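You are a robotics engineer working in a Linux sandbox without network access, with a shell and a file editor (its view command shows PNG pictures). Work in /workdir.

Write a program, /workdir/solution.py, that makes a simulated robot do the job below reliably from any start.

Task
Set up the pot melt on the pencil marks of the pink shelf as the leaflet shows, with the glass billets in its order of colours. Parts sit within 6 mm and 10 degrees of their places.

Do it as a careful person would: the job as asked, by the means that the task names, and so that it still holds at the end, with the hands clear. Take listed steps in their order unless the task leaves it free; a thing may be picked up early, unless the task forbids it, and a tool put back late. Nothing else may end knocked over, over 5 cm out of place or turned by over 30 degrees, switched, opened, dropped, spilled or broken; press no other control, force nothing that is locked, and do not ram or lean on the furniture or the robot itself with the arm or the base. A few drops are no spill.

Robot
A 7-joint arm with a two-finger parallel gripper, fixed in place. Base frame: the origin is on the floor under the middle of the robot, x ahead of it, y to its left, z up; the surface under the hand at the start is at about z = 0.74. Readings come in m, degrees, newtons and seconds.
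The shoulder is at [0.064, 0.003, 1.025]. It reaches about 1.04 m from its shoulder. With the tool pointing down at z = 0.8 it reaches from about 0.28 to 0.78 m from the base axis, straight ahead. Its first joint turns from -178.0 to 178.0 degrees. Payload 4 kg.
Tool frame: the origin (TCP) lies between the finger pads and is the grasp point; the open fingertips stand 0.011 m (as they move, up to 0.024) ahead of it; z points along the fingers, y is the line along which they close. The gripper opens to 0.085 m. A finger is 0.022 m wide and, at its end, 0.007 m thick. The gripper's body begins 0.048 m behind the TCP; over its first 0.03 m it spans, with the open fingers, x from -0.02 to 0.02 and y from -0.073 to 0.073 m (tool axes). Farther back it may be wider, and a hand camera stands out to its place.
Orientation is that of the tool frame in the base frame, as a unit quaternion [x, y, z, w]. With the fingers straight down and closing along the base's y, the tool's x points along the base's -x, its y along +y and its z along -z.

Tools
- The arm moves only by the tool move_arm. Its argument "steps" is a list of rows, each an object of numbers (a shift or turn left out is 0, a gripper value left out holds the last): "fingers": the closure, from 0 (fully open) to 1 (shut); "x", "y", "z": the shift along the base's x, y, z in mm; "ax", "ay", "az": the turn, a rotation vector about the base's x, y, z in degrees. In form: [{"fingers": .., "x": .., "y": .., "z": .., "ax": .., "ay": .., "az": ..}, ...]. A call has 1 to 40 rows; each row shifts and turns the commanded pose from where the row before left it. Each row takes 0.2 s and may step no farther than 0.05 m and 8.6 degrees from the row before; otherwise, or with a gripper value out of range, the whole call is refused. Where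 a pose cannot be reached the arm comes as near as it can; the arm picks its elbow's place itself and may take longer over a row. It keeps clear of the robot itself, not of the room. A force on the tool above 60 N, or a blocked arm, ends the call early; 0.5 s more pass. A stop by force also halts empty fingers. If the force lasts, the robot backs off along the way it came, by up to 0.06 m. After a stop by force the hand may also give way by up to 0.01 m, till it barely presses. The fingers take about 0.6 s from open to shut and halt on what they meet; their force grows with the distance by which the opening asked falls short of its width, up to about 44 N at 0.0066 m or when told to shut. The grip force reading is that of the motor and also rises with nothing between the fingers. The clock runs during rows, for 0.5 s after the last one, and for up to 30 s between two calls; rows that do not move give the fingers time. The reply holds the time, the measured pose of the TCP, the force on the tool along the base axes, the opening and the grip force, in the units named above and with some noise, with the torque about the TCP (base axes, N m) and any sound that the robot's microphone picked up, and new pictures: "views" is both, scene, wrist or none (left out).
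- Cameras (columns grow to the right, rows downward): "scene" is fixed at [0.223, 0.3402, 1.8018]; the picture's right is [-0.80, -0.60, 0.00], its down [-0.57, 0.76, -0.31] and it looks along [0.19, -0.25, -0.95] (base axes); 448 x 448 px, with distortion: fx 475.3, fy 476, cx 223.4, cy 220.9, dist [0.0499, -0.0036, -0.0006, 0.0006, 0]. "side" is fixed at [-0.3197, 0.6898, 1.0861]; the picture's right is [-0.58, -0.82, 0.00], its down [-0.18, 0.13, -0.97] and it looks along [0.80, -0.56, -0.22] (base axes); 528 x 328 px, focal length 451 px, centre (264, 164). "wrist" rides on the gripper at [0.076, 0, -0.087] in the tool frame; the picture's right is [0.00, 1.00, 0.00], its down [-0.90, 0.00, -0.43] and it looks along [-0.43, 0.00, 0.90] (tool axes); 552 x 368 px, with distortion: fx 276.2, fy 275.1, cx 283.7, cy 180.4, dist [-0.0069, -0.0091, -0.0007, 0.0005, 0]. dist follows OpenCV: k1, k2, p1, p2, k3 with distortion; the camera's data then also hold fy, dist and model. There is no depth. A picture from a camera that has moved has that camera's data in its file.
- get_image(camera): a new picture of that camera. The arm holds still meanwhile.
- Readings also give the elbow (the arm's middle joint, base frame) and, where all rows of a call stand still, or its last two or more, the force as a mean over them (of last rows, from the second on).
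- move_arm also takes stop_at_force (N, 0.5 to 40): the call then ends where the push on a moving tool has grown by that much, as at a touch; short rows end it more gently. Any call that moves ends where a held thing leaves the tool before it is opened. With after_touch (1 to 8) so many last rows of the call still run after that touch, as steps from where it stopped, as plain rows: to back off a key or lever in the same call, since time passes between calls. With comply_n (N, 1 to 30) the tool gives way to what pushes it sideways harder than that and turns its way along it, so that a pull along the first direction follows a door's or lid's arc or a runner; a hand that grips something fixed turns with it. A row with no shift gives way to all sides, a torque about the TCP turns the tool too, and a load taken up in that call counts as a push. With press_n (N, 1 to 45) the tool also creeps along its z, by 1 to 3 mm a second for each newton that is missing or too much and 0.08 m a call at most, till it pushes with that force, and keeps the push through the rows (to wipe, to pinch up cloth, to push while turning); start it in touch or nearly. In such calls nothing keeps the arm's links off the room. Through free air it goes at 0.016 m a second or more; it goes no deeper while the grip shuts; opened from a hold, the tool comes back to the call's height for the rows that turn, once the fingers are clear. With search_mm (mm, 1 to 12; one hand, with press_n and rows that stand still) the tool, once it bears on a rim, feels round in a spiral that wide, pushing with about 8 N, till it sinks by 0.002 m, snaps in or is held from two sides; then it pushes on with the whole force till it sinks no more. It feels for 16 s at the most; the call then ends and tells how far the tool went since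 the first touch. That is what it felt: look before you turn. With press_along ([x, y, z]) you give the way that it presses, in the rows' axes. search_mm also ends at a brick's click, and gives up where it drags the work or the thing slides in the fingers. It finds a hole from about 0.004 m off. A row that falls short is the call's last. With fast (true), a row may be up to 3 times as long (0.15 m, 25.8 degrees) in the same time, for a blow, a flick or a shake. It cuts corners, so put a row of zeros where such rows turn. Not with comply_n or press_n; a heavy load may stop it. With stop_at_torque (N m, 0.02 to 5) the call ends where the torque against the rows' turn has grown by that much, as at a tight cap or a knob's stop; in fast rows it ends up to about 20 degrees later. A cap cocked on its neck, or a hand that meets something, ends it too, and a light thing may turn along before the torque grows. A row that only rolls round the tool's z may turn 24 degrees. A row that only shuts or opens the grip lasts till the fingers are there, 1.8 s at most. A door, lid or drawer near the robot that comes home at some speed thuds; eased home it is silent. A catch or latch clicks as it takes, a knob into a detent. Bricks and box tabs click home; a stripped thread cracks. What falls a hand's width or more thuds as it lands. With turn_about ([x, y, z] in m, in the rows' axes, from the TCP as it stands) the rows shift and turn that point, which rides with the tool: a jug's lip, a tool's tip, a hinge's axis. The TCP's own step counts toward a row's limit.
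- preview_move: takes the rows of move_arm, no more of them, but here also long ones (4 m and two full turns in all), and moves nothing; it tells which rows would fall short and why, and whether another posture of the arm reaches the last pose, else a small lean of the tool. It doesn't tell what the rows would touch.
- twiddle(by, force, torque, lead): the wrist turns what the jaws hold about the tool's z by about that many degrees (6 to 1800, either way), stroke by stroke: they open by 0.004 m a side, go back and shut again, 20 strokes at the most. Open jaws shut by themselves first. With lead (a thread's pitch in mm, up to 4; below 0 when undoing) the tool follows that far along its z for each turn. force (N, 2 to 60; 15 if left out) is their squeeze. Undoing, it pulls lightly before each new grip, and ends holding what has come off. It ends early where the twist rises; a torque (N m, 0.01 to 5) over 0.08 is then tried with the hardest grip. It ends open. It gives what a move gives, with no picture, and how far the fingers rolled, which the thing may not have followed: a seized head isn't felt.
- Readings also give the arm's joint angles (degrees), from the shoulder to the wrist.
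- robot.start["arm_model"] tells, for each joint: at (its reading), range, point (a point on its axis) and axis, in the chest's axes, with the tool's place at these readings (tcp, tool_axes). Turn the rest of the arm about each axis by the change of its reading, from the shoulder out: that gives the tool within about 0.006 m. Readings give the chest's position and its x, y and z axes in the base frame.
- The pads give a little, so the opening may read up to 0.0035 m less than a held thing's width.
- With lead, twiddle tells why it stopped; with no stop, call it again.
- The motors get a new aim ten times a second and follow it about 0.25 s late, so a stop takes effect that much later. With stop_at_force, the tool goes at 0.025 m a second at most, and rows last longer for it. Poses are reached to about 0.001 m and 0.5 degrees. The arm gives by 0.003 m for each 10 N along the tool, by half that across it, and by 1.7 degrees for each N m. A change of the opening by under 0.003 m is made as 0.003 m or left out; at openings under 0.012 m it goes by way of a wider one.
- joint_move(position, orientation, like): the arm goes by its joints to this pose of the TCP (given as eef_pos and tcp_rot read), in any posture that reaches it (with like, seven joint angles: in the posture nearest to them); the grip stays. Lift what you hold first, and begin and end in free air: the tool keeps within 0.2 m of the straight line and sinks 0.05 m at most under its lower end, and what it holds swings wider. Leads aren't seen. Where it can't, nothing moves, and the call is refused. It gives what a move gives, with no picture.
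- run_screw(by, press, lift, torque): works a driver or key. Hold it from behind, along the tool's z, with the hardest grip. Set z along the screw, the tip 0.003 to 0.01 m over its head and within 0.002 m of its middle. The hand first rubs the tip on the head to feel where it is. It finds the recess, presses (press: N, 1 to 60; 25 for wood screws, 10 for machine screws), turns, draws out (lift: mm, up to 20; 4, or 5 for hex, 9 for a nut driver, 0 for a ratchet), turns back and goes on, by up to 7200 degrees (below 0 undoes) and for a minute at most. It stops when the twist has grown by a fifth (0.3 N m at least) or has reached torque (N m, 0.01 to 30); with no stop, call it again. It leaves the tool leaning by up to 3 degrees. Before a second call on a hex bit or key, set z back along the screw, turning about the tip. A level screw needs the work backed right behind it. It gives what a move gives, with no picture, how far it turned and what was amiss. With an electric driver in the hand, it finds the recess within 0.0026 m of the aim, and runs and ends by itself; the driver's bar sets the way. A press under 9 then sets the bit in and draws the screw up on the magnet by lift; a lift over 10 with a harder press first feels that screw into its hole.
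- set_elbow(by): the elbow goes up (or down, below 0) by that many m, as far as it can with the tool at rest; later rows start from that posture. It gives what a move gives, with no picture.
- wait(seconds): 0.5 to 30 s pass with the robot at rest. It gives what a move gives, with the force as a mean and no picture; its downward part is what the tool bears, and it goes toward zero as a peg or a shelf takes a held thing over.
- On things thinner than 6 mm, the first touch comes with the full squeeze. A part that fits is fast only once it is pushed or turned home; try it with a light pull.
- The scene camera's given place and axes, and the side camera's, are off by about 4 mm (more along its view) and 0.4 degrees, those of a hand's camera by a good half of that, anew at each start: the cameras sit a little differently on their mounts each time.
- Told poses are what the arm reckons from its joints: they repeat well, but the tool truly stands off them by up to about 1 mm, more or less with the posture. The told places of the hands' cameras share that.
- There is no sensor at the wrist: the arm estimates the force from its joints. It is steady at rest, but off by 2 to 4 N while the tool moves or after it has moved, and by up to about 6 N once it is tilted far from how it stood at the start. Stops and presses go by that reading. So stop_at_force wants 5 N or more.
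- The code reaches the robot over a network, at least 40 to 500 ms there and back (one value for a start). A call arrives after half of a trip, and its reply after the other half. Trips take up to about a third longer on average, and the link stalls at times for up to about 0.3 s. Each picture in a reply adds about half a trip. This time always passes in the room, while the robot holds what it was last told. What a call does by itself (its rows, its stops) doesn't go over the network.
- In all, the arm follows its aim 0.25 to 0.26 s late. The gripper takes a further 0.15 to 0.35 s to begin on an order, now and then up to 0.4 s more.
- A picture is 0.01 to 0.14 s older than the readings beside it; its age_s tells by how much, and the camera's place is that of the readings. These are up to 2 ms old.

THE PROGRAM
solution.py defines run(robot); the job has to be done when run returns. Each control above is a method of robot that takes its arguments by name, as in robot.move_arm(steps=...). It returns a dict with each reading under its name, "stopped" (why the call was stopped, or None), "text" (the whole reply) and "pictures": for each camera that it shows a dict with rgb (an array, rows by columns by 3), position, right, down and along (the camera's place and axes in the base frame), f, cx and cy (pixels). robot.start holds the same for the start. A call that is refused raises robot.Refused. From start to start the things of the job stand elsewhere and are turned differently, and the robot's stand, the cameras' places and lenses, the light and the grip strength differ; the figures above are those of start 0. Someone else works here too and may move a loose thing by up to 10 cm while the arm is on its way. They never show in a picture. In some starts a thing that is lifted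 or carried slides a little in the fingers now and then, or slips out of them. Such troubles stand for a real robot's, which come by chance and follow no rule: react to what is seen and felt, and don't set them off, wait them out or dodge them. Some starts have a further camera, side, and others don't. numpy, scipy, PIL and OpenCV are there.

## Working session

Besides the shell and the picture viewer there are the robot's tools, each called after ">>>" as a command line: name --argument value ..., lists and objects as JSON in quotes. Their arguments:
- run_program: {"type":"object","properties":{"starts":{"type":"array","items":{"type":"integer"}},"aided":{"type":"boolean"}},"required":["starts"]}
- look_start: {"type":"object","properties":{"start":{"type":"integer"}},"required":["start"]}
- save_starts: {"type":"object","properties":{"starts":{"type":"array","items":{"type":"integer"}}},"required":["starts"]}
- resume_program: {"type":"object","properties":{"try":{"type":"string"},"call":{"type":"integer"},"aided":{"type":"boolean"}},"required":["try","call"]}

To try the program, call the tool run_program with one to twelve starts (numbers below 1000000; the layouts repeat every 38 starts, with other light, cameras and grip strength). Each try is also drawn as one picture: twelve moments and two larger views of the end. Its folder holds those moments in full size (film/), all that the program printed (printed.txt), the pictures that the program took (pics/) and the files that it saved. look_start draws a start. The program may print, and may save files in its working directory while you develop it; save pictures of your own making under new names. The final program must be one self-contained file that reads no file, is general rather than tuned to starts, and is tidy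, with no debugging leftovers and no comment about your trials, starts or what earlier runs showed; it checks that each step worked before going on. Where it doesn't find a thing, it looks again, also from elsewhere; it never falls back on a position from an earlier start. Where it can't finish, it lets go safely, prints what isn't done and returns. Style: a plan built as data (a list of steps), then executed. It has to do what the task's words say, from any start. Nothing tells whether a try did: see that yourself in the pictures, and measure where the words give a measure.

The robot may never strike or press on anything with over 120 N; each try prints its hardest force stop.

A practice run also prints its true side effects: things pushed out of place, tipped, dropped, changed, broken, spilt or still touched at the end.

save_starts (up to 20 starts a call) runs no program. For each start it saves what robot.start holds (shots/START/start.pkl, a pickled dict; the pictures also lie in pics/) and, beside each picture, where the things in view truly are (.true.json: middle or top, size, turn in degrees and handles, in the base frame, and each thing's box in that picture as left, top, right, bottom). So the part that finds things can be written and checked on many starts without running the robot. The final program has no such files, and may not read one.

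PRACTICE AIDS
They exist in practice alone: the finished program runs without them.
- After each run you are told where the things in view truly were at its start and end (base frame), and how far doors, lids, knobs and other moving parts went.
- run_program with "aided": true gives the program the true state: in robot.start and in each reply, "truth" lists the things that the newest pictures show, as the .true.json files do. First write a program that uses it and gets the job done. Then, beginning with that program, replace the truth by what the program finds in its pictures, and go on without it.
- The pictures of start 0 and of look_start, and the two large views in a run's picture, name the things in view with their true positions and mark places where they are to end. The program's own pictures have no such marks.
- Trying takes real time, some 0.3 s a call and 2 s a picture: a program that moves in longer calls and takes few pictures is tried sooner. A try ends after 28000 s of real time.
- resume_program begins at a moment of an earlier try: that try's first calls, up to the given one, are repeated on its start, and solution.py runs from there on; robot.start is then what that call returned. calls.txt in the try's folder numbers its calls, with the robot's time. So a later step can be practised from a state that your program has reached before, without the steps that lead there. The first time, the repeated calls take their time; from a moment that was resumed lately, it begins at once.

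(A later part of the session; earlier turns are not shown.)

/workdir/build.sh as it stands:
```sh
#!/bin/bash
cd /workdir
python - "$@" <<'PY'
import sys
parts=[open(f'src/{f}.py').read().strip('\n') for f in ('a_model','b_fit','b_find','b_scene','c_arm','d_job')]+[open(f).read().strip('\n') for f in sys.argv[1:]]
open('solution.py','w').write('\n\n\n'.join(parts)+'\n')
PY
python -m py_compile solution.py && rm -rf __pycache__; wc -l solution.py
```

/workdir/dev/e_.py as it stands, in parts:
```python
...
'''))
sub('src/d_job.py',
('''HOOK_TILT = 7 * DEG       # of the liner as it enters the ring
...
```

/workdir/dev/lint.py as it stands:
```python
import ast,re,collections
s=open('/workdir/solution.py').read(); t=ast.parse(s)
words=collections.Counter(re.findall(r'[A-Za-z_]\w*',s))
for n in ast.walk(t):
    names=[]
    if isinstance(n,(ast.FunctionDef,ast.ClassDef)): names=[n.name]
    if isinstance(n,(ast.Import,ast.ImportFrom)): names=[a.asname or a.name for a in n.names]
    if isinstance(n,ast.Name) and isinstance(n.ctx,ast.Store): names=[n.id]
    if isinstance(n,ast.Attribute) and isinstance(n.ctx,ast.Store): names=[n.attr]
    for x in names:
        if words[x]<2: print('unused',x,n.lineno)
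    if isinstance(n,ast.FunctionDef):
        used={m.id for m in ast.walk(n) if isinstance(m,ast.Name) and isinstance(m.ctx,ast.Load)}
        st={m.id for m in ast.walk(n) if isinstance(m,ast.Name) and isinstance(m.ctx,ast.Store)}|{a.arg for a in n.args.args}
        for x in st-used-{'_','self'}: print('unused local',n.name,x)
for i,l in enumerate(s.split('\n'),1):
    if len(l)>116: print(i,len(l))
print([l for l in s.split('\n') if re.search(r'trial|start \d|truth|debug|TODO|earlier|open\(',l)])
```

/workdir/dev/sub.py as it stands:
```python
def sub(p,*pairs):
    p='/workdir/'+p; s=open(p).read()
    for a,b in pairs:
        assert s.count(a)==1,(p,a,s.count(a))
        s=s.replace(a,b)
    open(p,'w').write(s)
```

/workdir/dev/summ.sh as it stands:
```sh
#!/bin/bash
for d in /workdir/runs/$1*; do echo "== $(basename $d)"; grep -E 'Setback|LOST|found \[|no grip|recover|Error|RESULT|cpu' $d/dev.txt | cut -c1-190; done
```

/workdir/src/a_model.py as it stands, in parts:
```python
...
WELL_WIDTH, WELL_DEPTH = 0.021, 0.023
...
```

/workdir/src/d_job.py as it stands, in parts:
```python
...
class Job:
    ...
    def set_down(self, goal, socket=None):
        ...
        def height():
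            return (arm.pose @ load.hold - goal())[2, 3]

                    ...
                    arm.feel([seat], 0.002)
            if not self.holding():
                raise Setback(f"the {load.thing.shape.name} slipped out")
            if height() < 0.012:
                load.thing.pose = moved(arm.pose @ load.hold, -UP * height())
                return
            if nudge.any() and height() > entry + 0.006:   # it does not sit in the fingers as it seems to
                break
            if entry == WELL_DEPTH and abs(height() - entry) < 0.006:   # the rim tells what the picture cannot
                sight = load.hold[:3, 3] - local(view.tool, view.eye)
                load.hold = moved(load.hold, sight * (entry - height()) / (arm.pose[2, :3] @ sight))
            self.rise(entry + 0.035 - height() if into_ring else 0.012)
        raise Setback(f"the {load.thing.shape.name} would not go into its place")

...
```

```bash
cd /workdir && dev/summ.sh 032; cd dev; python judge.py 032; cd ..; for r in runs/032*; do echo $r; sed -n '/pick yellow/,$p' $r/dev.txt | grep -E 'biased|inhand|down|Setb' | cut -c1-110; done
```

```text
== 032_start213
[179] Setback: the move was stopped: stopped in row 5: the held thing left the tool; the commanded pose is now the measured one
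[179]    recover: gap 0.0 tool [541.5, -239.4, 852.0] origin [541.5, -238.9, 765.0]
[179]   LOST prop [541.2, -238.3, 830.0] pic 20 recover err [0.2, 0.7, 65.0] tilt 0
[204]   found [('prop', 'err [-0.0, -0.4, 0.5] tilt 90')] missing [] pic 24
[781] RESULT undone []
[781] cpu 48 pics 85
== 032_start223
[119]   LOST fibre liner [388.0, -128.4, 759.0] pic 15 track err [52.0, 8.6, 0.0] tilt 0
[119] Setback: the fibre liner or a thing next to it is not where it was
[141]   found [('fibre liner', 'err [-0.6, -0.0, 0.0] tilt 0')] missing [] pic 19
[534]   LOST white billet [396.9, -277.0, 764.0] pic 68 track err [-0.1, -3.0, 0.0] tilt 0
[534]   found [('white billet', 'err [0.3, 0.6, 0.0] tilt 0')] missing [] pic 68
[534] Setback: the white billet or a thing next to it is not where it was
[710] RESULT undone []
[710] cpu 52 pics 92
== 032_start229
[334] Setback: the move was stopped: stopped in row 5: the held thing left the tool; the commanded pose is now the measured one
[334]    recover: gap 0.0 tool [-24.8, 702.4, 831.1] origin [-23.3, 703.7, 746.0]
[334]   LOST bridge bar [-23.8, 703.8, 810.3] pic 39 recover err [0.2, -0.2, 64.3] tilt 0
[375]   found [('bridge bar', 'err [0.2, -0.3, 0.0] tilt 0')] missing [] pic 45
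[647] RESULT undone []
[647] cpu 39 pics 77
== 032_start230
[311]   LOST bridge bar [325.9, 617.9, 746.0] pic 35 track err [-33.1, -46.1, 0.0] tilt 0
[311] Setback: the bridge bar or a thing next to it is not where it was
[351]   found [('bridge bar', 'err [-0.1, -0.1, 0.0] tilt 0')] missing [] pic 41
[670] RESULT undone []
[670] cpu 37 pics 76
art213 n=15 worst 2.5 mm (white glass billet) 1 deg (yellow glass billet)
art223 n=15 worst 2.3 mm (teal glass billet) 1 deg (square shelf prop)
art229 n=15 worst 2.1 mm (yellow glass billet) 0 deg (yellow glass billet)
art230 n=15 worst 1.7 mm (square shelf prop) 1 deg (square shelf prop)
runs/032_start213
[482]    inhand [-0.2, 0.2, 0.2] [-0.4, -0.4, 0.1] err [0.2, -0.7, 0.0] tilt 0 pic 55
[482]    biased -1
[498]    down [-0.2, 0.1, 4.1] [-0.7, -1.0, 1.3] stop
[523]    inhand [-0.5, 0.0, 3.7] [-0.1, -0.5, -0.0] err [0.2, 1.7, -3.0] tilt 1 pic 59
[523]    biased 1
[537]    inhand [0.1, -0.0, -1.2] [0.0, 0.2, -0.0] err [0.2, 4.0, -7.0] tilt 1 pic 60
[551]    inhand [0.2, -0.0, 0.3] [0.1, 0.2, -0.0] err [0.8, 3.8, -7.2] tilt 1 pic 61
[566]    inhand [0.0, 0.0, -0.2] [0.0, -0.0, -0.0] err [1.0, 3.8, -6.9] tilt 0 pic 62
[575]    inhand [0.0, -0.0, -0.4] [0.1, -0.0, -0.0] err [0.7, 4.3, -6.2] tilt 1 pic 63
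[590]    inhand [-0.1, 0.3, -0.2] [-0.4, -0.2, 0.0] err [0.2, 3.5, -6.4] tilt 1 pic 64
[604]    inhand [0.2, 0.1, 0.2] [-0.1, 0.1, 0.0] err [-0.0, 3.6, -6.6] tilt 1 pic 65
[618]    inhand [0.1, -0.3, -0.1] [0.5, 0.0, -0.0] err [0.1, 4.2, -6.6] tilt 1 pic 66
[626]    inhand [0.1, 0.0, -0.2] [-0.1, 0.0, -0.0] err [-0.4, 3.9, -6.1] tilt 1 pic 67
[636]    inhand [0.2, 0.2, 0.2] [-0.4, 0.1, 0.0] err [0.4, 3.5, -6.1] tilt 1 pic 68
[651]    inhand [0.0, -0.2, -0.2] [0.3, -0.0, -0.0] err [-0.0, 3.1, -6.0] tilt 1 pic 69
[666]    inhand [-0.1, 0.0, -0.2] [-0.0, -0.3, -0.0] err [0.7, 3.9, -5.7] tilt 1 pic 70
[676]    down [-0.5, 2.7, -5.7] [0.9, 0.2, 1.3] stop
[700]    inhand [-0.2, 0.0, 0.0] [-0.2, -0.6, 0.0] err [0.4, -0.2, 0.2] tilt 0 pic 74
[700]    biased -1
[714]    down [-0.3, 0.1, 4.3] [1.1, -0.2, 0.5] stop
[737]    inhand [-0.1, 0.2, 0.7] [-0.3, -0.3, 0.1] err [0.4, -0.4, -1.2] tilt 1 pic 78
[737]    biased 1
[751]    inhand [-0.0, -0.1, 0.3] [0.1, 0.1, -0.0] err [0.8, -0.8, -0.0] tilt 1 pic 79
[764]    down [-0.1, -0.8, -0.4] [-0.1, -1.3, 1.3] stop
runs/032_start223
[403]    inhand [-0.0, 0.0, 0.1] [0.1, -0.2, 0.0] err [-0.4, 0.1, -0.1] tilt 1 pic 54
[403]    biased -1
[415]    inhand [0.2, -0.1, -1.4] [0.2, 0.8, -0.0] err [-0.6, 0.1, 1.5] tilt 0 pic 55
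[425]    down [0.4, 0.2, 1.3] [-1.4, 0.7, 1.7] stop
[445]    inhand [-0.4, -0.2, 3.5] [0.4, -0.6, -0.0] err [-1.7, -0.4, -3.6] tilt 0 pic 59
[445]    biased 1
[457]    inhand [-0.1, 0.4, -0.8] [-0.5, -0.2, 0.0] err [-3.7, -0.7, -7.1] tilt 1 pic 60
[469]    inhand [0.1, 0.0, -0.0] [-0.1, 0.0, -0.0] err [-4.0, -1.0, -7.1] tilt 1 pic 61
[478]    inhand [0.1, 0.1, 0.2] [-0.2, 0.1, 0.0] err [-4.1, -0.4, -7.4] tilt 1 pic 62
[485]    inhand [0.2, -0.2, 0.4] [0.4, 0.3, -0.0] err [-4.1, -0.3, -7.6] tilt 1 pic 63
[498]    inhand [-0.0, 0.3, 0.0] [-0.3, -0.1, 0.0] err [-3.8, -0.1, -7.6] tilt 0 pic 64
[510]    inhand [-0.1, -0.1, -0.6] [0.1, -0.1, -0.0] err [-4.3, -0.6, -7.0] tilt 1 pic 65
[517]    inhand [-0.1, 0.1, 0.2] [-0.2, -0.2, -0.0] err [-4.1, -0.1, -7.2] tilt 1 pic 66
[528]    down [-2.6, -0.3, -6.9] [-1.8, 0.4, 0.8] stop
[534] Setback: the white billet or a thing next to it is not where it was
[576]    inhand [-0.0, -0.1, 1.1] [0.2, -0.5, -0.1] err [0.2, 0.5, -1.0] tilt 0 pic 75
[576]    biased -1
[590]    down [0.1, 0.1, 3.3] [-1.3, 1.5, 1.5] stop
[609]    inhand [-0.1, 0.3, 3.5] [-0.5, -0.1, 0.1] err [-1.5, 0.0, -3.5] tilt 0 pic 79
[609]    biased 1
[623]    inhand [-0.0, 0.0, -1.0] [-0.1, 0.1, 0.0] err [-4.5, -0.8, -7.5] tilt 1 pic 80
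[635]    inhand [0.1, -0.2, -0.5] [0.4, 0.2, -0.1] err [-3.6, -0.0, -6.6] tilt 0 pic 81
[644]    inhand [0.1, 0.0, 0.2] [-0.1, 0.1, 0.0] err [-4.1, -0.5, -6.9] tilt 0 pic 82
[656]    inhand [0.1, 0.1, 0.0] [-0.3, 0.1, 0.0] err [-3.4, -0.8, -6.7] tilt 0 pic 83
[666]    inhand [0.0, -0.1, -0.2] [0.2, -0.1, -0.0] err [-3.8, -0.8, -6.6] tilt 1 pic 84
[673]    inhand [0.0, 0.1, 0.1] [-0.2, -0.1, 0.1] err [-3.2, -0.3, -6.6] tilt 0 pic 85
[682]    inhand [0.0, -0.0, -0.4] [0.0, 0.1, -0.0] err [-3.3, 0.0, -6.4] tilt 1 pic 86
[693]    down [-3.1, -0.3, -6.1] [-1.0, 0.6, 1.9] stop
runs/032_start229
[467]    inhand [-0.1, 0.2, 2.0] [-0.3, 0.3, 0.0] err [0.4, -0.2, -1.4] tilt 0 pic 56
[467]    biased -1
[481]    inhand [-0.2, -0.2, -0.6] [0.4, -0.0, -0.0] err [0.4, 0.7, 0.8] tilt 1 pic 57
[490]    down [-0.1, -0.2, 0.6] [-0.4, -2.1, -0.2] stop
[511]    inhand [0.1, -0.3, 8.3] [0.5, 0.3, -0.0] err [0.1, -0.5, -0.5] tilt 4 pic 61
[511]    biased 1
[527]    inhand [-0.1, 0.1, 0.3] [-0.1, -0.1, 0.1] err [-0.1, -0.3, 0.6] tilt 3 pic 62
[537]    down [-0.3, -0.3, 0.4] [0.8, -2.0, 1.2] stop
[556]    inhand [0.0, -0.2, 0.3] [0.3, -0.0, -0.0] err [0.0, -0.0, -0.6] tilt 0 pic 66
[556]    biased -1
[567]    inhand [-0.0, 0.1, 0.1] [-0.2, -0.1, 0.0] err [-0.2, 0.4, 0.6] tilt 0 pic 67
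[579]    down [0.1, 0.5, 0.1] [-1.1, -1.0, 0.6] stop
[612]    inhand [-0.2, 0.1, -0.1] [-0.1, -0.3, 0.0] err [-0.2, 0.6, 0.2] tilt 0 pic 71
[612]    biased 1
[626]    down [-0.1, -0.3, -4.1] [0.3, -1.6, 1.2] stop
runs/032_start230
[483]    inhand [0.0, -0.0, 0.8] [0.1, -0.0, 0.0] err [-0.3, 0.2, -0.9] tilt 1 pic 56
[483]    biased -1
[501]    inhand [-0.1, -0.1, -0.1] [-0.0, 0.1, 0.0] err [0.5, 0.6, -0.1] tilt 0 pic 57
[513]    down [0.0, -0.2, 0.0] [0.1, -0.2, 1.0] stop
[540]    inhand [-0.1, 0.2, -0.4] [-0.4, 0.0, 0.0] err [0.3, -1.1, 0.2] tilt 1 pic 61
[540]    biased 1
[557]    down [-0.2, -0.6, -3.8] [-0.2, 1.6, 0.3] stop
[581]    inhand [-0.3, -0.3, -0.4] [0.6, -0.6, 0.0] err [0.5, -0.5, 0.2] tilt 1 pic 65
[581]    biased -1
[599]    inhand [-0.1, -0.2, 0.3] [0.4, -0.3, 0.0] err [0.2, 0.4, -0.4] tilt 1 pic 66
[613]    down [-0.3, -0.3, -0.3] [0.0, 1.3, 0.6] stop
[642]    inhand [-0.0, -0.0, 0.2] [0.1, 0.0, -0.0] err [-0.2, 0.3, 0.1] tilt 0 pic 70
[642]    biased 1
[650]    down [-0.4, -0.4, -5.6] [-0.3, 0.9, 1.1] stop
```

```bash
cd /workdir && python - <<'E'
import sys; sys.path.insert(0,'dev')
from sub import sub
sub('src/d_job.py',
('''            if entry == WELL_DEPTH and abs(height() - entry) < 0.006:   # the rim tells what the picture cannot
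''','''            if entry == WELL_DEPTH and height() < entry + 0.006:   # the rim tells its distance from the camera
'''))
E
cp -r src /tmp/src_bak32; ./build.sh; python dev/lint.py; cat dev/judge.py
```

```text
1638 solution.py
unused run 1636
462 118
['    def is_open(self):', '    def in_the_open(self, view, thing):', '                        and any(self.in_the_open(view, thing) for view in views):', '            if lost in scene.lost and step.shape.size == lost.shape.size and step.is_open():', '            for thing in self.scene.all(step.shape) if step.is_open() else ():']
"""judge from the last aided picture truth in log.pkl (or pasted lists)"""
from lib import *
def judge(items):
    g=lambda n:[t for t in items if t[0]==n]
    sh=g('marked melt shelf')[0]; R=turn(UP*sh[2]*DEG)
    loc=lambda t:(np.array(t[1])-sh[1])@R*1000
    worst=(0,''); wa=(0,'')
    def chk(t,places,z,sym,base=0):
        nonlocal worst,wa
        p=loc(t); d=min(np.hypot(p[0]-x,p[1]-y) for x,y in places); d=np.hypot(d,p[2]-z)
        worst=max(worst,(d,t[0]))
        if sym: a=abs((t[2]-sh[2]-base+sym/2)%sym-sym/2); wa=max(wa,(a,t[0]))
    for t in g('steel melt ring'): chk(t,[(0,0)],19.5,0)
    for t in g('fibre liner'): chk(t,[(0,0)],26,0)
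    for t in g('square shelf prop'): chk(t,np.array(MARKS)*1000,32,90)
    for t in g('bridge bar'): chk(t,[(60,0),(-60,0)],63,180)
    for t in g('four-well crucible'): chk(t,[(0,0)],84,180)
    s=np.sign(loc(g('yellow glass billet')[0])[0]) if g('yellow glass billet') else 1
    for c,x in zip(('teal','white','red','yellow'),(-42,-14,14,42)):
        for t in g(c+' glass billet'): chk(t,[(s*x,0)],100,90)
    return f"n={len([t for t in items if t[0] in NAMES])} worst {worst[0]:.1f} mm ({worst[1]}) {wa[0]:.0f} deg ({wa[1]})"
if __name__=='__main__':
    for run in sorted(glob.glob(f'/workdir/runs/{sys.argv[1]}*')):
        try:
            L=load(os.path.basename(run)); tr=max((e['truth'] for e in L[-2:]),key=len)
            print(run[-6:],judge([(t['name'],t['centre'],t['yaw']) for t in tr]))
        except Exception as x: print(run[-6:],'?',repr(x))
```

>>> run_program --starts '[231,232,233,234,235,236,237,238,239,240,241,242]'

```text
start 231: the program ran to its end; ended at 497 s after 309 calls; force stops 0; side effects: none; picture: runs/033_start231/film.png
truly, at the start (base frame, m): marked melt shelf middle [0.263, 0.506, 0.747], turned -43.0 degrees; steel melt ring middle [0.109, 0.669, 0.752], turned -59.0 degrees; fibre liner middle [0.428, 0.357, 0.759], turned 109.0 degrees; square shelf prop middle [0.008, 0.606, 0.765], turned -1.0 degrees; square shelf prop middle [0.259, 0.723, 0.765], turned -82.0 degrees; square shelf prop middle [0.535, 0.242, 0.765], turned 33.0 degrees; square shelf prop middle [0.551, 0.311, 0.765], turned -87.0 degrees; bridge bar middle [-0.078, 0.755, 0.746], turned 18.0 degrees; bridge bar middle [0.144, 0.791, 0.746], turned 42.0 degrees; four-well crucible middle [0.624, 0.454, 0.755], turned -131.0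 degrees; teal glass billet middle [0.393, 0.632, 0.764], turned 102.0 degrees; white glass billet middle [0.426, 0.61, 0.764], turned -128.0 degrees; red glass billet middle [0.413, 0.173, 0.764], turned -93.0 degrees; yellow glass billet middle [0.365, 0.251, 0.764], turned 38.0 degrees
truly, at the end (base frame, m): marked melt shelf middle [0.263, 0.506, 0.747], turned -43.0 degrees; steel melt ring middle [0.262, 0.506, 0.766], turned -102.0 degrees; fibre liner middle [0.262, 0.506, 0.773], turned 146.0 degrees; square shelf prop middle [0.166, 0.49, 0.779], turned -43.0 degrees; square shelf prop middle [0.272, 0.605, 0.779], turned -132.0 degrees; square shelf prop middle [0.36, 0.523, 0.779], turned -43.0 degrees; square shelf prop middle [0.254, 0.408, 0.779], turned -133.0 degrees; bridge bar middle [0.308, 0.465, 0.81], turned -42.0 degrees; bridge bar middle [0.219, 0.546, 0.81], turned -43.0 degrees; four-well crucible middle [0.262, 0.507, 0.831], turned -43.0 degrees; teal glass billet middle [0.231, 0.536, 0.847], turned 137.0 degrees; white glass billet middle [0.252, 0.517, 0.847], turned -133.0 degrees; red glass billet middle [0.271, 0.499, 0.847], turned 47.0 degrees; yellow glass billet middle [0.293, 0.479, 0.847], turned -42.0 degrees; pot melt leaflet middle [0.51, 0.709, 0.873], turned -43.0 degrees
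The pot melt is set up.

start 232: the program ran to its end; ended at 527 s after 316 calls; force stops 0; side effects: none; picture: runs/033_start232/film.png
truly, at the start (base frame, m): marked melt shelf middle [0.368, 0.388, 0.747], turned -131.0 degrees; steel melt ring middle [0.147, 0.503, 0.752], turned -144.0 degrees; fibre liner middle [0.432, 0.085, 0.759], turned -164.0 degrees; square shelf prop middle [0.068, 0.579, 0.765], turned 25.0 degrees; square shelf prop middle [0.037, 0.46, 0.765], turned -151.0 degrees; square shelf prop middle [0.637, -0.02, 0.765], turned 150.0 degrees; square shelf prop middle [0.54, 0.169, 0.765], turned 142.0 degrees; bridge bar middle [0.226, 0.595, 0.746], turned 47.0 degrees; bridge bar middle [0.299, 0.695, 0.746], turned -53.0 degrees; four-well crucible middle [0.596, 0.269, 0.755], turned -47.0 degrees; teal glass billet middle [0.633, 0.123, 0.764], turned -115.0 degrees; white glass billet middle [0.497, -0.006, 0.764], turned -26.0 degrees; red glass billet middle [0.607, 0.184, 0.764], turned -164.0 degrees; yellow glass billet middle [0.463, 0.226, 0.764], turned -54.0 degrees
truly, at the end (base frame, m): marked melt shelf middle [0.368, 0.388, 0.747], turned -131.0 degrees; steel melt ring middle [0.368, 0.388, 0.766], turned 83.0 degrees; fibre liner middle [0.368, 0.387, 0.773], turned 155.0 degrees; square shelf prop middle [0.349, 0.485, 0.779], turned 49.0 degrees; square shelf prop middle [0.269, 0.396, 0.779], turned -131.0 degrees; square shelf prop middle [0.388, 0.291, 0.779], turned 139.0 degrees; square shelf prop middle [0.467, 0.382, 0.779], turned 138.0 degrees; bridge bar middle [0.408, 0.434, 0.81], turned 49.0 degrees; bridge bar middle [0.328, 0.343, 0.81], turned 49.0 degrees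; four-well crucible middle [0.368, 0.389, 0.831], turned 48.0 degrees; teal glass billet middle [0.397, 0.422, 0.847], turned -42.0 degrees; white glass billet middle [0.378, 0.401, 0.847], turned 49.0 degrees; red glass billet middle [0.359, 0.379, 0.847], turned 138.0 degrees; yellow glass billet middle [0.342, 0.357, 0.847], turned -41.0 degrees; pot melt leaflet middle [0.558, 0.562, 0.873], turned -42.0 degrees
The pot melt is set up.

start 233: the program ran to its end; ended at 537 s after 322 calls; force stops 0; side effects: none; picture: runs/033_start233/film.png
truly, at the start (base frame, m): marked melt shelf middle [0.364, 0.506, 0.747], turned -45.0 degrees; steel melt ring middle [0.115, 0.593, 0.752], turned -48.0 degrees; fibre liner middle [0.564, 0.337, 0.759], turned -56.0 degrees; square shelf prop middle [0.31, 0.35, 0.765], turned -111.0 degrees; square shelf prop middle [0.208, 0.643, 0.765], turned -16.0 degrees; square shelf prop middle [0.462, 0.187, 0.765], turned -176.0 degrees; square shelf prop middle [0.663, 0.571, 0.765], turned 79.0 degrees; bridge bar middle [0.205, 0.737, 0.746], turned 46.0 degrees; bridge bar middle [0.305, 0.771, 0.746], turned -142.0 degrees; four-well crucible middle [0.707, 0.218, 0.755], turned 8.0 degrees; teal glass billet middle [0.602, 0.096, 0.764], turned -27.0 degrees; white glass billet middle [0.437, 0.302, 0.764], turned -53.0 degrees; red glass billet middle [0.527, 0.468, 0.764], turned -54.0 degrees; yellow glass billet middle [0.542, 0.53, 0.764], turned -78.0 degrees
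truly, at the end (base frame, m): marked melt shelf middle [0.364, 0.506, 0.747], turned -45.0 degrees; steel melt ring middle [0.362, 0.505, 0.766], turned -93.0 degrees; fibre liner middle [0.363, 0.505, 0.773], turned -5.0 degrees; square shelf prop middle [0.267, 0.494, 0.779], turned -45.0 degrees; square shelf prop middle [0.377, 0.604, 0.779], turned -135.0 degrees; square shelf prop middle [0.352, 0.409, 0.779], turned 134.0 degrees; square shelf prop middle [0.461, 0.519, 0.779], turned 135.0 degrees; bridge bar middle [0.322, 0.548, 0.81], turned -45.0 degrees; bridge bar middle [0.407, 0.464, 0.81], turned 135.0 degrees; four-well crucible middle [0.364, 0.506, 0.831], turned 135.0 degrees; teal glass billet middle [0.335, 0.536, 0.847], turned 135.0 degrees; white glass billet middle [0.354, 0.514, 0.847], turned -45.0 degrees; red glass billet middle [0.374, 0.495, 0.847], turned -45.0 degrees; yellow glass billet middle [0.394, 0.476, 0.847], turned 45.0 degrees; pot melt leaflet middle [0.475, 0.805, 0.873], turned -45.0 degrees
Setback: the fibre liner or a thing next to it is not where it was
The pot melt is set up.

start 234: the program ran to its end; ended at 585 s after 307 calls; force stops 0; side effects: none; picture: runs/033_start234/film.png
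truly, at the start (base frame, m): marked melt shelf middle [0.455, 0.061, 0.747], turned -86.0 degrees; steel melt ring middle [0.348, 0.293, 0.752], turned -110.0 degrees; fibre liner middle [0.35, -0.15, 0.759], turned -170.0 degrees; square shelf prop middle [0.372, 0.416, 0.765], turned -154.0 degrees; square shelf prop middle [0.36, 0.526, 0.765], turned 112.0 degrees; square shelf prop middle [0.503, -0.148, 0.765], turned 129.0 degrees; square shelf prop middle [0.525, -0.284, 0.765], turned -116.0 degrees; bridge bar middle [0.614, 0.178, 0.746], turned -1.0 degrees; bridge bar middle [0.581, 0.456, 0.746], turned -23.0 degrees; four-well crucible middle [0.603, -0.179, 0.755], turned -89.0 degrees; teal glass billet middle [0.659, -0.147, 0.764], turned 178.0 degrees; white glass billet middle [0.389, -0.256, 0.764], turned -177.0 degrees; red glass billet middle [0.609, -0.349, 0.764], turned 123.0 degrees; yellow glass billet middle [0.467, -0.212, 0.764], turned 13.0 degrees
truly, at the end (base frame, m): marked melt shelf middle [0.455, 0.061, 0.747], turned -86.0 degrees; steel melt ring middle [0.454, 0.061, 0.766], turned -36.0 degrees; fibre liner middle [0.455, 0.061, 0.773], turned 24.0 degrees; square shelf prop middle [0.528, 0.126, 0.779], turned 94.0 degrees; square shelf prop middle [0.537, 0.005, 0.779], turned 4.0 degrees; square shelf prop middle [0.375, 0.117, 0.779], turned -176.0 degrees; square shelf prop middle [0.382, -0.003, 0.779], turned -86.0 degrees; bridge bar middle [0.451, 0.121, 0.81], turned -86.0 degrees; bridge bar middle [0.459, 0.001, 0.81], turned -86.0 degrees; four-well crucible middle [0.456, 0.061, 0.831], turned -86.0 degrees; teal glass billet middle [0.453, 0.104, 0.847], turned 3.0 degrees; white glass billet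 middle [0.455, 0.075, 0.847], turned 94.0 degrees; red glass billet middle [0.456, 0.046, 0.847], turned 94.0 degrees; yellow glass billet middle [0.458, 0.019, 0.847], turned 4.0 degrees; pot melt leaflet middle [0.759, 0.135, 0.873], turned -92.0 degrees
The pot melt is set up.

start 235: the program ran to its end; ended at 535 s after 297 calls; force stops 0; side effects: none; picture: runs/033_start235/film.png
truly, at the start (base frame, m): marked melt shelf middle [0.421, 0.106, 0.747], turned 103.0 degrees; steel melt ring middle [0.394, 0.353, 0.752], turned -108.0 degrees; fibre liner middle [0.473, -0.128, 0.759], turned 180.0 degrees; square shelf prop middle [0.493, 0.533, 0.765], turned 164.0 degrees; square shelf prop middle [0.396, 0.552, 0.765], turned 49.0 degrees; square shelf prop middle [0.374, -0.154, 0.765], turned 71.0 degrees; square shelf prop middle [0.597, 0.073, 0.765], turned -8.0 degrees; bridge bar middle [0.575, 0.378, 0.746], turned -35.0 degrees; bridge bar middle [0.65, 0.156, 0.746], turned 178.0 degrees; four-well crucible middle [0.577, -0.155, 0.755], turned -86.0 degrees; teal glass billet middle [0.713, -0.232, 0.764], turned -23.0 degrees; white glass billet middle [0.405, -0.363, 0.764], turned -140.0 degrees; red glass billet middle [0.362, -0.281, 0.764], turned 87.0 degrees; yellow glass billet middle [0.671, -0.306, 0.764], turned 4.0 degrees; pot melt leaflet middle [0.796, 0.025, 0.873], turned -94.0 degrees
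truly, at the end (base frame, m): marked melt shelf middle [0.421, 0.106, 0.747], turned 103.0 degrees; steel melt ring middle [0.42, 0.105, 0.766], turned 177.0 degrees; fibre liner middle [0.42, 0.106, 0.773], turned -107.0 degrees; square shelf prop middle [0.484, 0.183, 0.779], turned -166.0 degrees; square shelf prop middle [0.511, 0.066, 0.779], turned -77.0 degrees; square shelf prop middle [0.359, 0.03, 0.779], turned 104.0 degrees; square shelf prop middle [0.332, 0.146, 0.779], turned -77.0 degrees; bridge bar middle [0.436, 0.047, 0.81], turned -77.0 degrees; bridge bar middle [0.407, 0.164, 0.81], turned 103.0 degrees; four-well crucible middle [0.421, 0.105, 0.831], turned -76.0 degrees; teal glass billet middle [0.412, 0.146, 0.847], turned 14.0 degrees; white glass billet middle [0.419, 0.118, 0.847], turned -166.0 degrees; red glass billet middle [0.424, 0.09, 0.847], turned 104.0 degrees; yellow glass billet middle [0.432, 0.065, 0.847], turned 104.0 degrees; pot melt leaflet middle [0.796, 0.025, 0.873], turned -94.0 degrees
The pot melt is set up.

start 236: the program ran to its end; ended at 521 s after 297 calls; force stops 0; side effects: none; picture: runs/033_start236/film.png
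truly, at the start (base frame, m): marked melt shelf middle [0.471, 0.38, 0.747], turned 125.0 degrees; steel melt ring middle [0.123, 0.52, 0.752], turned -123.0 degrees; fibre liner middle [0.521, 0.083, 0.759], turned 53.0 degrees; square shelf prop middle [0.172, 0.663, 0.765], turned 135.0 degrees; square shelf prop middle [0.235, 0.701, 0.765], turned 124.0 degrees; square shelf prop middle [0.754, 0.068, 0.765], turned 49.0 degrees; square shelf prop middle [0.597, 0.206, 0.765], turned -108.0 degrees; bridge bar middle [0.022, 0.72, 0.746], turned 161.0 degrees; bridge bar middle [0.275, 0.645, 0.746], turned 124.0 degrees; four-well crucible middle [0.723, 0.318, 0.755], turned -144.0 degrees; teal glass billet middle [0.645, 0.013, 0.764], turned 83.0 degrees; white glass billet middle [0.637, 0.138, 0.764], turned -55.0 degrees; red glass billet middle [0.787, 0.14, 0.764], turned 98.0 degrees; yellow glass billet middle [0.322, 0.274, 0.764], turned -77.0 degrees
truly, at the end (base frame, m): marked melt shelf middle [0.471, 0.38, 0.747], turned 125.0 degrees; steel melt ring middle [0.473, 0.379, 0.766], turned -178.0 degrees; fibre liner middle [0.472, 0.379, 0.773], turned 68.0 degrees; square shelf prop middle [0.569, 0.375, 0.779], turned 35.0 degrees; square shelf prop middle [0.501, 0.474, 0.779], turned -145.0 degrees; square shelf prop middle [0.443, 0.287, 0.779], turned 125.0 degrees; square shelf prop middle [0.374, 0.385, 0.779], turned -56.0 degrees; bridge bar middle [0.506, 0.33, 0.81], turned 125.0 degrees; bridge bar middle [0.438, 0.428, 0.81], turned 125.0 degrees; four-well crucible middle [0.472, 0.381, 0.831], turned -55.0 degrees; teal glass billet middle [0.446, 0.416, 0.847], turned -145.0 degrees; white glass billet middle [0.464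, 0.392, 0.847], turned -55.0 degrees; red glass billet middle [0.479, 0.37, 0.847], turned -145.0 degrees; yellow glass billet middle [0.496, 0.346, 0.847], turned -146.0 degrees; pot melt leaflet middle [0.614, 0.648, 0.873], turned -34.0 degrees
The pot melt is set up.

start 237: the program ran to its end; ended at 495 s after 307 calls; force stops 0; side effects: none; picture: runs/033_start237/film.png
truly, at the start (base frame, m): marked melt shelf middle [0.393, 0.326, 0.747], turned 134.0 degrees; steel melt ring middle [0.154, 0.397, 0.752], turned -128.0 degrees; fibre liner middle [0.5, 0.11, 0.759], turned 16.0 degrees; square shelf prop middle [0.017, 0.613, 0.765], turned 166.0 degrees; square shelf prop middle [0.125, 0.516, 0.765], turned -148.0 degrees; square shelf prop middle [0.588, 0.036, 0.765], turned -105.0 degrees; square shelf prop middle [0.587, 0.249, 0.765], turned 56.0 degrees; bridge bar middle [0.107, 0.653, 0.746], turned 33.0 degrees; bridge bar middle [0.297, 0.559, 0.746], turned 0.0 degrees; four-well crucible middle [0.77, 0.105, 0.755], turned -97.0 degrees; teal glass billet middle [0.502, -0.049, 0.764], turned -142.0 degrees; white glass billet middle [0.314, 0.196, 0.764], turned -84.0 degrees; red glass billet middle [0.68, 0.196, 0.764], turned 122.0 degrees; yellow glass billet middle [0.351, 0.134, 0.764], turned 168.0 degrees
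truly, at the end (base frame, m): marked melt shelf middle [0.393, 0.326, 0.747], turned 134.0 degrees; steel melt ring middle [0.393, 0.325, 0.766], turned -174.0 degrees; fibre liner middle [0.393, 0.325, 0.773], turned -1.0 degrees; square shelf prop middle [0.491, 0.338, 0.779], turned 43.0 degrees; square shelf prop middle [0.295, 0.316, 0.779], turned 134.0 degrees; square shelf prop middle [0.409, 0.425, 0.779], turned -46.0 degrees; square shelf prop middle [0.379, 0.23, 0.779], turned 133.0 degrees; bridge bar middle [0.435, 0.283, 0.81], turned -46.0 degrees; bridge bar middle [0.351, 0.369, 0.81], turned -46.0 degrees; four-well crucible middle [0.394, 0.327, 0.831], turned -46.0 degrees; teal glass billet middle [0.365, 0.356, 0.847], turned -136.0 degrees; white glass billet middle [0.384, 0.336, 0.847], turned -136.0 degrees; red glass billet middle [0.404, 0.316, 0.847], turned 133.0 degrees; yellow glass billet middle [0.424, 0.297, 0.847], turned -136.0 degrees; pot melt leaflet middle [0.644, 0.454, 0.873], turned -35.0 degrees
The pot melt is set up.

start 238: the program ran to its end; ended at 551 s after 295 calls; force stops 0; side effects: none; picture: runs/033_start238/film.png
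truly, at the start (base frame, m): marked melt shelf middle [0.433, 0.025, 0.747], turned -178.0 degrees; steel melt ring middle [0.436, 0.294, 0.752], turned -143.0 degrees; fibre liner middle [0.33, -0.235, 0.759], turned 42.0 degrees; square shelf prop middle [0.261, 0.288, 0.765], turned -12.0 degrees; square shelf prop middle [0.704, 0.335, 0.765], turned -23.0 degrees; square shelf prop middle [0.498, -0.271, 0.765], turned 116.0 degrees; square shelf prop middle [0.615, -0.354, 0.765], turned -9.0 degrees; bridge bar middle [0.425, 0.473, 0.746], turned -65.0 degrees; bridge bar middle [0.58, 0.337, 0.746], turned 15.0 degrees; four-well crucible middle [0.62, -0.223, 0.755], turned 156.0 degrees; teal glass billet middle [0.515, -0.144, 0.764], turned 59.0 degrees; white glass billet middle [0.491, -0.195, 0.764], turned -121.0 degrees; red glass billet middle [0.268, -0.073, 0.764], turned -41.0 degrees; yellow glass billet middle [0.462, -0.139, 0.764], turned 58.0 degrees; pot melt leaflet middle [0.75, 0.057, 0.873], turned -87.0 degrees
truly, at the end (base frame, m): marked melt shelf middle [0.433, 0.025, 0.747], turned -178.0 degrees; steel melt ring middle [0.433, 0.024, 0.766], turned -142.0 degrees; fibre liner middle [0.433, 0.025, 0.773], turned -26.0 degrees; square shelf prop middle [0.371, 0.102, 0.779], turned -88.0 degrees; square shelf prop middle [0.49, 0.105, 0.779], turned 91.0 degrees; square shelf prop middle [0.375, -0.054, 0.779], turned -88.0 degrees; square shelf prop middle [0.494, -0.05, 0.779], turned 92.0 degrees; bridge bar middle [0.494, 0.026, 0.81], turned 2.0 degrees; bridge bar middle [0.372, 0.025, 0.81], turned -178.0 degrees; four-well crucible middle [0.433, 0.025, 0.831], turned -178.0 degrees; teal glass billet middle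 [0.391, 0.023, 0.847], turned 92.0 degrees; white glass billet middle [0.419, 0.025, 0.847], turned -89.0 degrees; red glass billet middle [0.449, 0.025, 0.847], turned 2.0 degrees; yellow glass billet middle [0.475, 0.026, 0.847], turned -178.0 degrees; pot melt leaflet middle [0.75, 0.057, 0.873], turned -87.0 degrees
The pot melt is set up.

start 239: the program ran to its end; ended at 610 s after 319 calls; force stops 0; side effects: none; picture: runs/033_start239/film.png
truly, at the start (base frame, m): marked melt shelf middle [0.346, 0.377, 0.747], turned -45.0 degrees; steel melt ring middle [0.124, 0.478, 0.752], turned 147.0 degrees; fibre liner middle [0.438, 0.191, 0.759], turned -45.0 degrees; square shelf prop middle [0.264, 0.668, 0.765], turned -145.0 degrees; square shelf prop middle [0.028, 0.628, 0.765], turned 116.0 degrees; square shelf prop middle [0.551, 0.302, 0.765], turned -153.0 degrees; square shelf prop middle [0.572, 0.15, 0.765], turned 169.0 degrees; bridge bar middle [0.114, 0.791, 0.746], turned -10.0 degrees; bridge bar middle [0.233, 0.602, 0.746], turned -129.0 degrees; four-well crucible middle [0.613, 0.325, 0.755], turned -40.0 degrees; teal glass billet middle [0.526, 0.124, 0.764], turned -114.0 degrees; white glass billet middle [0.445, 0.064, 0.764], turned 21.0 degrees; red glass billet middle [0.311, 0.162, 0.764], turned -86.0 degrees; yellow glass billet middle [0.228, 0.23, 0.764], turned 86.0 degrees
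truly, at the end (base frame, m): marked melt shelf middle [0.346, 0.377, 0.747], turned -45.0 degrees; steel melt ring middle [0.347, 0.376, 0.766], turned 101.0 degrees; fibre liner middle [0.347, 0.377, 0.773], turned 160.0 degrees; square shelf prop middle [0.248, 0.364, 0.779], turned 135.0 degrees; square shelf prop middle [0.359, 0.475, 0.779], turned 45.0 degrees; square shelf prop middle [0.332, 0.28, 0.779], turned -45.0 degrees; square shelf prop middle [0.444, 0.391, 0.779], turned -135.0 degrees; bridge bar middle [0.389, 0.335, 0.81], turned -45.0 degrees; bridge bar middle [0.304, 0.42, 0.81], turned 135.0 degrees; four-well crucible middle [0.346, 0.377, 0.831], turned -45.0 degrees; teal glass billet middle [0.316, 0.407, 0.847], turned 45.0 degrees; white glass billet middle [0.335, 0.388, 0.847], turned 45.0 degrees; red glass billet middle [0.355, 0.368, 0.847], turned 44.0 degrees; yellow glass billet middle [0.375, 0.346, 0.847], turned 45.0 degrees; pot melt leaflet middle [0.557, 0.612, 0.873], turned -52.0 degrees
The pot melt is set up.

start 240: the program ran to its end; ended at 463 s after 301 calls; force stops 0; side effects: none; picture: runs/033_start240/film.png
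truly, at the start (base frame, m): marked melt shelf middle [0.411, 0.324, 0.747], turned -46.0 degrees; steel melt ring middle [0.144, 0.434, 0.752], turned -22.0 degrees; fibre liner middle [0.464, 0.058, 0.759], turned -58.0 degrees; square shelf prop middle [0.2, 0.3, 0.765], turned 29.0 degrees; square shelf prop middle [0.189, 0.616, 0.765], turned -139.0 degrees; square shelf prop middle [0.628, 0.067, 0.765], turned 147.0 degrees; square shelf prop middle [0.648, 0.273, 0.765], turned -61.0 degrees; bridge bar middle [0.154, 0.705, 0.746], turned -37.0 degrees; bridge bar middle [0.279, 0.542, 0.746], turned 6.0 degrees; four-well crucible middle [0.659, 0.148, 0.755], turned 152.0 degrees; teal glass billet middle [0.593, 0.241, 0.764], turned 173.0 degrees; white glass billet middle [0.504, 0.217, 0.764], turned -130.0 degrees; red glass billet middle [0.602, -0.06, 0.764], turned -21.0 degrees; yellow glass billet middle [0.751, 0.292, 0.764], turned 89.0 degrees
truly, at the end (base frame, m): marked melt shelf middle [0.411, 0.324, 0.747], turned -46.0 degrees; steel melt ring middle [0.41, 0.323, 0.766], turned -67.0 degrees; fibre liner middle [0.41, 0.323, 0.773], turned 116.0 degrees; square shelf prop middle [0.314, 0.312, 0.779], turned -45.0 degrees; square shelf prop middle [0.425, 0.422, 0.779], turned 134.0 degrees; square shelf prop middle [0.51, 0.337, 0.779], turned -135.0 degrees; square shelf prop middle [0.398, 0.226, 0.779], turned -135.0 degrees; bridge bar middle [0.454, 0.28, 0.81], turned -46.0 degrees; bridge bar middle [0.37, 0.367, 0.81], turned -46.0 degrees; four-well crucible middle [0.412, 0.324, 0.831], turned 134.0 degrees; teal glass billet middle [0.384, 0.353, 0.847], turned 135.0 degrees; white glass billet middle [0.403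, 0.333, 0.847], turned -136.0 degrees; red glass billet middle [0.423, 0.313, 0.847], turned -45.0 degrees; yellow glass billet middle [0.441, 0.294, 0.847], turned 134.0 degrees; pot melt leaflet middle [0.625, 0.553, 0.873], turned -39.0 degrees
The pot melt is set up.

start 241: the program ran to its end; ended at 589 s after 320 calls; force stops 0; side effects: none; picture: runs/033_start241/film.png
truly, at the start (base frame, m): marked melt shelf middle [0.331, 0.406, 0.747], turned -45.0 degrees; steel melt ring middle [0.078, 0.459, 0.752], turned -57.0 degrees; fibre liner middle [0.415, 0.158, 0.759], turned -39.0 degrees; square shelf prop middle [0.33, 0.619, 0.765], turned 38.0 degrees; square shelf prop middle [0.024, 0.555, 0.765], turned -38.0 degrees; square shelf prop middle [0.482, 0.342, 0.765], turned -60.0 degrees; square shelf prop middle [0.545, 0.087, 0.765], turned -42.0 degrees; bridge bar middle [0.161, 0.602, 0.746], turned 58.0 degrees; bridge bar middle [0.219, 0.682, 0.746], turned 60.0 degrees; four-well crucible middle [0.69, 0.18, 0.755], turned 45.0 degrees; teal glass billet middle [0.46, 0.071, 0.764], turned -59.0 degrees; white glass billet middle [0.496, 0.481, 0.764], turned 66.0 degrees; red glass billet middle [0.635, 0.312, 0.764], turned -48.0 degrees; yellow glass billet middle [0.56, 0.294, 0.764], turned 152.0 degrees
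truly, at the end (base frame, m): marked melt shelf middle [0.331, 0.406, 0.747], turned -45.0 degrees; steel melt ring middle [0.33, 0.406, 0.766], turned -102.0 degrees; fibre liner middle [0.331, 0.406, 0.773], turned 156.0 degrees; square shelf prop middle [0.233, 0.394, 0.779], turned -45.0 degrees; square shelf prop middle [0.345, 0.505, 0.779], turned -135.0 degrees; square shelf prop middle [0.318, 0.309, 0.779], turned -135.0 degrees; square shelf prop middle [0.429, 0.419, 0.779], turned 45.0 degrees; bridge bar middle [0.288, 0.449, 0.81], turned -45.0 degrees; bridge bar middle [0.373, 0.363, 0.81], turned -45.0 degrees; four-well crucible middle [0.33, 0.406, 0.831], turned 135.0 degrees; teal glass billet middle [0.301, 0.436, 0.847], turned 135.0 degrees; white glass billet middle [0.321, 0.415, 0.847], turned -135.0 degrees; red glass billet middle [0.338, 0.397, 0.847], turned 135.0 degrees; yellow glass billet middle [0.36, 0.376, 0.847], turned -135.0 degrees; pot melt leaflet middle [0.562, 0.61, 0.873], turned -43.0 degrees
Setback: the bridge bar or a thing next to it is not where it was
The pot melt is set up.

start 242: the program ran to its end; ended at 479 s after 302 calls; force stops 0; side effects: none; picture: runs/033_start242/film.png
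truly, at the start (base frame, m): marked melt shelf middle [0.462, 0.345, 0.747], turned -46.0 degrees; steel melt ring middle [0.24, 0.468, 0.752], turned -31.0 degrees; fibre liner middle [0.572, 0.055, 0.759], turned -68.0 degrees; square shelf prop middle [0.175, 0.377, 0.765], turned 137.0 degrees; square shelf prop middle [0.175, 0.595, 0.765], turned -150.0 degrees; square shelf prop middle [0.694, 0.109, 0.765], turned -125.0 degrees; square shelf prop middle [0.648, -0.037, 0.765], turned 65.0 degrees; bridge bar middle [0.333, 0.553, 0.746], turned 50.0 degrees; bridge bar middle [0.489, 0.552, 0.746], turned -136.0 degrees; four-well crucible middle [0.78, 0.205, 0.755], turned 113.0 degrees; teal glass billet middle [0.617, 0.228, 0.764], turned -45.0 degrees; white glass billet middle [0.824, 0.061, 0.764], turned -37.0 degrees; red glass billet middle [0.512, 0.171, 0.764], turned -61.0 degrees; yellow glass billet middle [0.767, 0.102, 0.764], turned 107.0 degrees
truly, at the end (base frame, m): marked melt shelf middle [0.462, 0.345, 0.747], turned -46.0 degrees; steel melt ring middle [0.461, 0.344, 0.766], turned -78.0 degrees; fibre liner middle [0.462, 0.345, 0.773], turned 176.0 degrees; square shelf prop middle [0.364, 0.335, 0.779], turned 44.0 degrees; square shelf prop middle [0.478, 0.443, 0.779], turned 134.0 degrees; square shelf prop middle [0.447, 0.249, 0.779], turned -46.0 degrees; square shelf prop middle [0.561, 0.356, 0.779], turned 134.0 degrees; bridge bar middle [0.503, 0.301, 0.81], turned -46.0 degrees; bridge bar middle [0.421, 0.389, 0.81], turned 134.0 degrees; four-well crucible middle [0.462, 0.345, 0.831], turned 133.0 degrees; teal glass billet middle [0.433, 0.375, 0.847], turned -47.0 degrees; white glass billet middle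 [0.452, 0.355, 0.847], turned -46.0 degrees; red glass billet middle [0.473, 0.334, 0.847], turned -46.0 degrees; yellow glass billet middle [0.492, 0.314, 0.847], turned 44.0 degrees; pot melt leaflet middle [0.651, 0.58, 0.873], turned -46.0 degrees
The pot melt is set up.
```

```bash
cd /workdir && ls runs/033_start232 runs/033_start232/film; grep -l "truly" -r runs/033_start232 | head
```

```text
runs/033_start232:
calls.txt
film
film.png
pics
printed.txt
solution.py

runs/033_start232/film:
00_0s.png
01_33s.png
02_75s.png
03_101s.png
04_131s.png
05_161s.png
06_199s.png
07_238s.png
08_296s.png
09_371s.png
10_435s.png
11_527s.png
```

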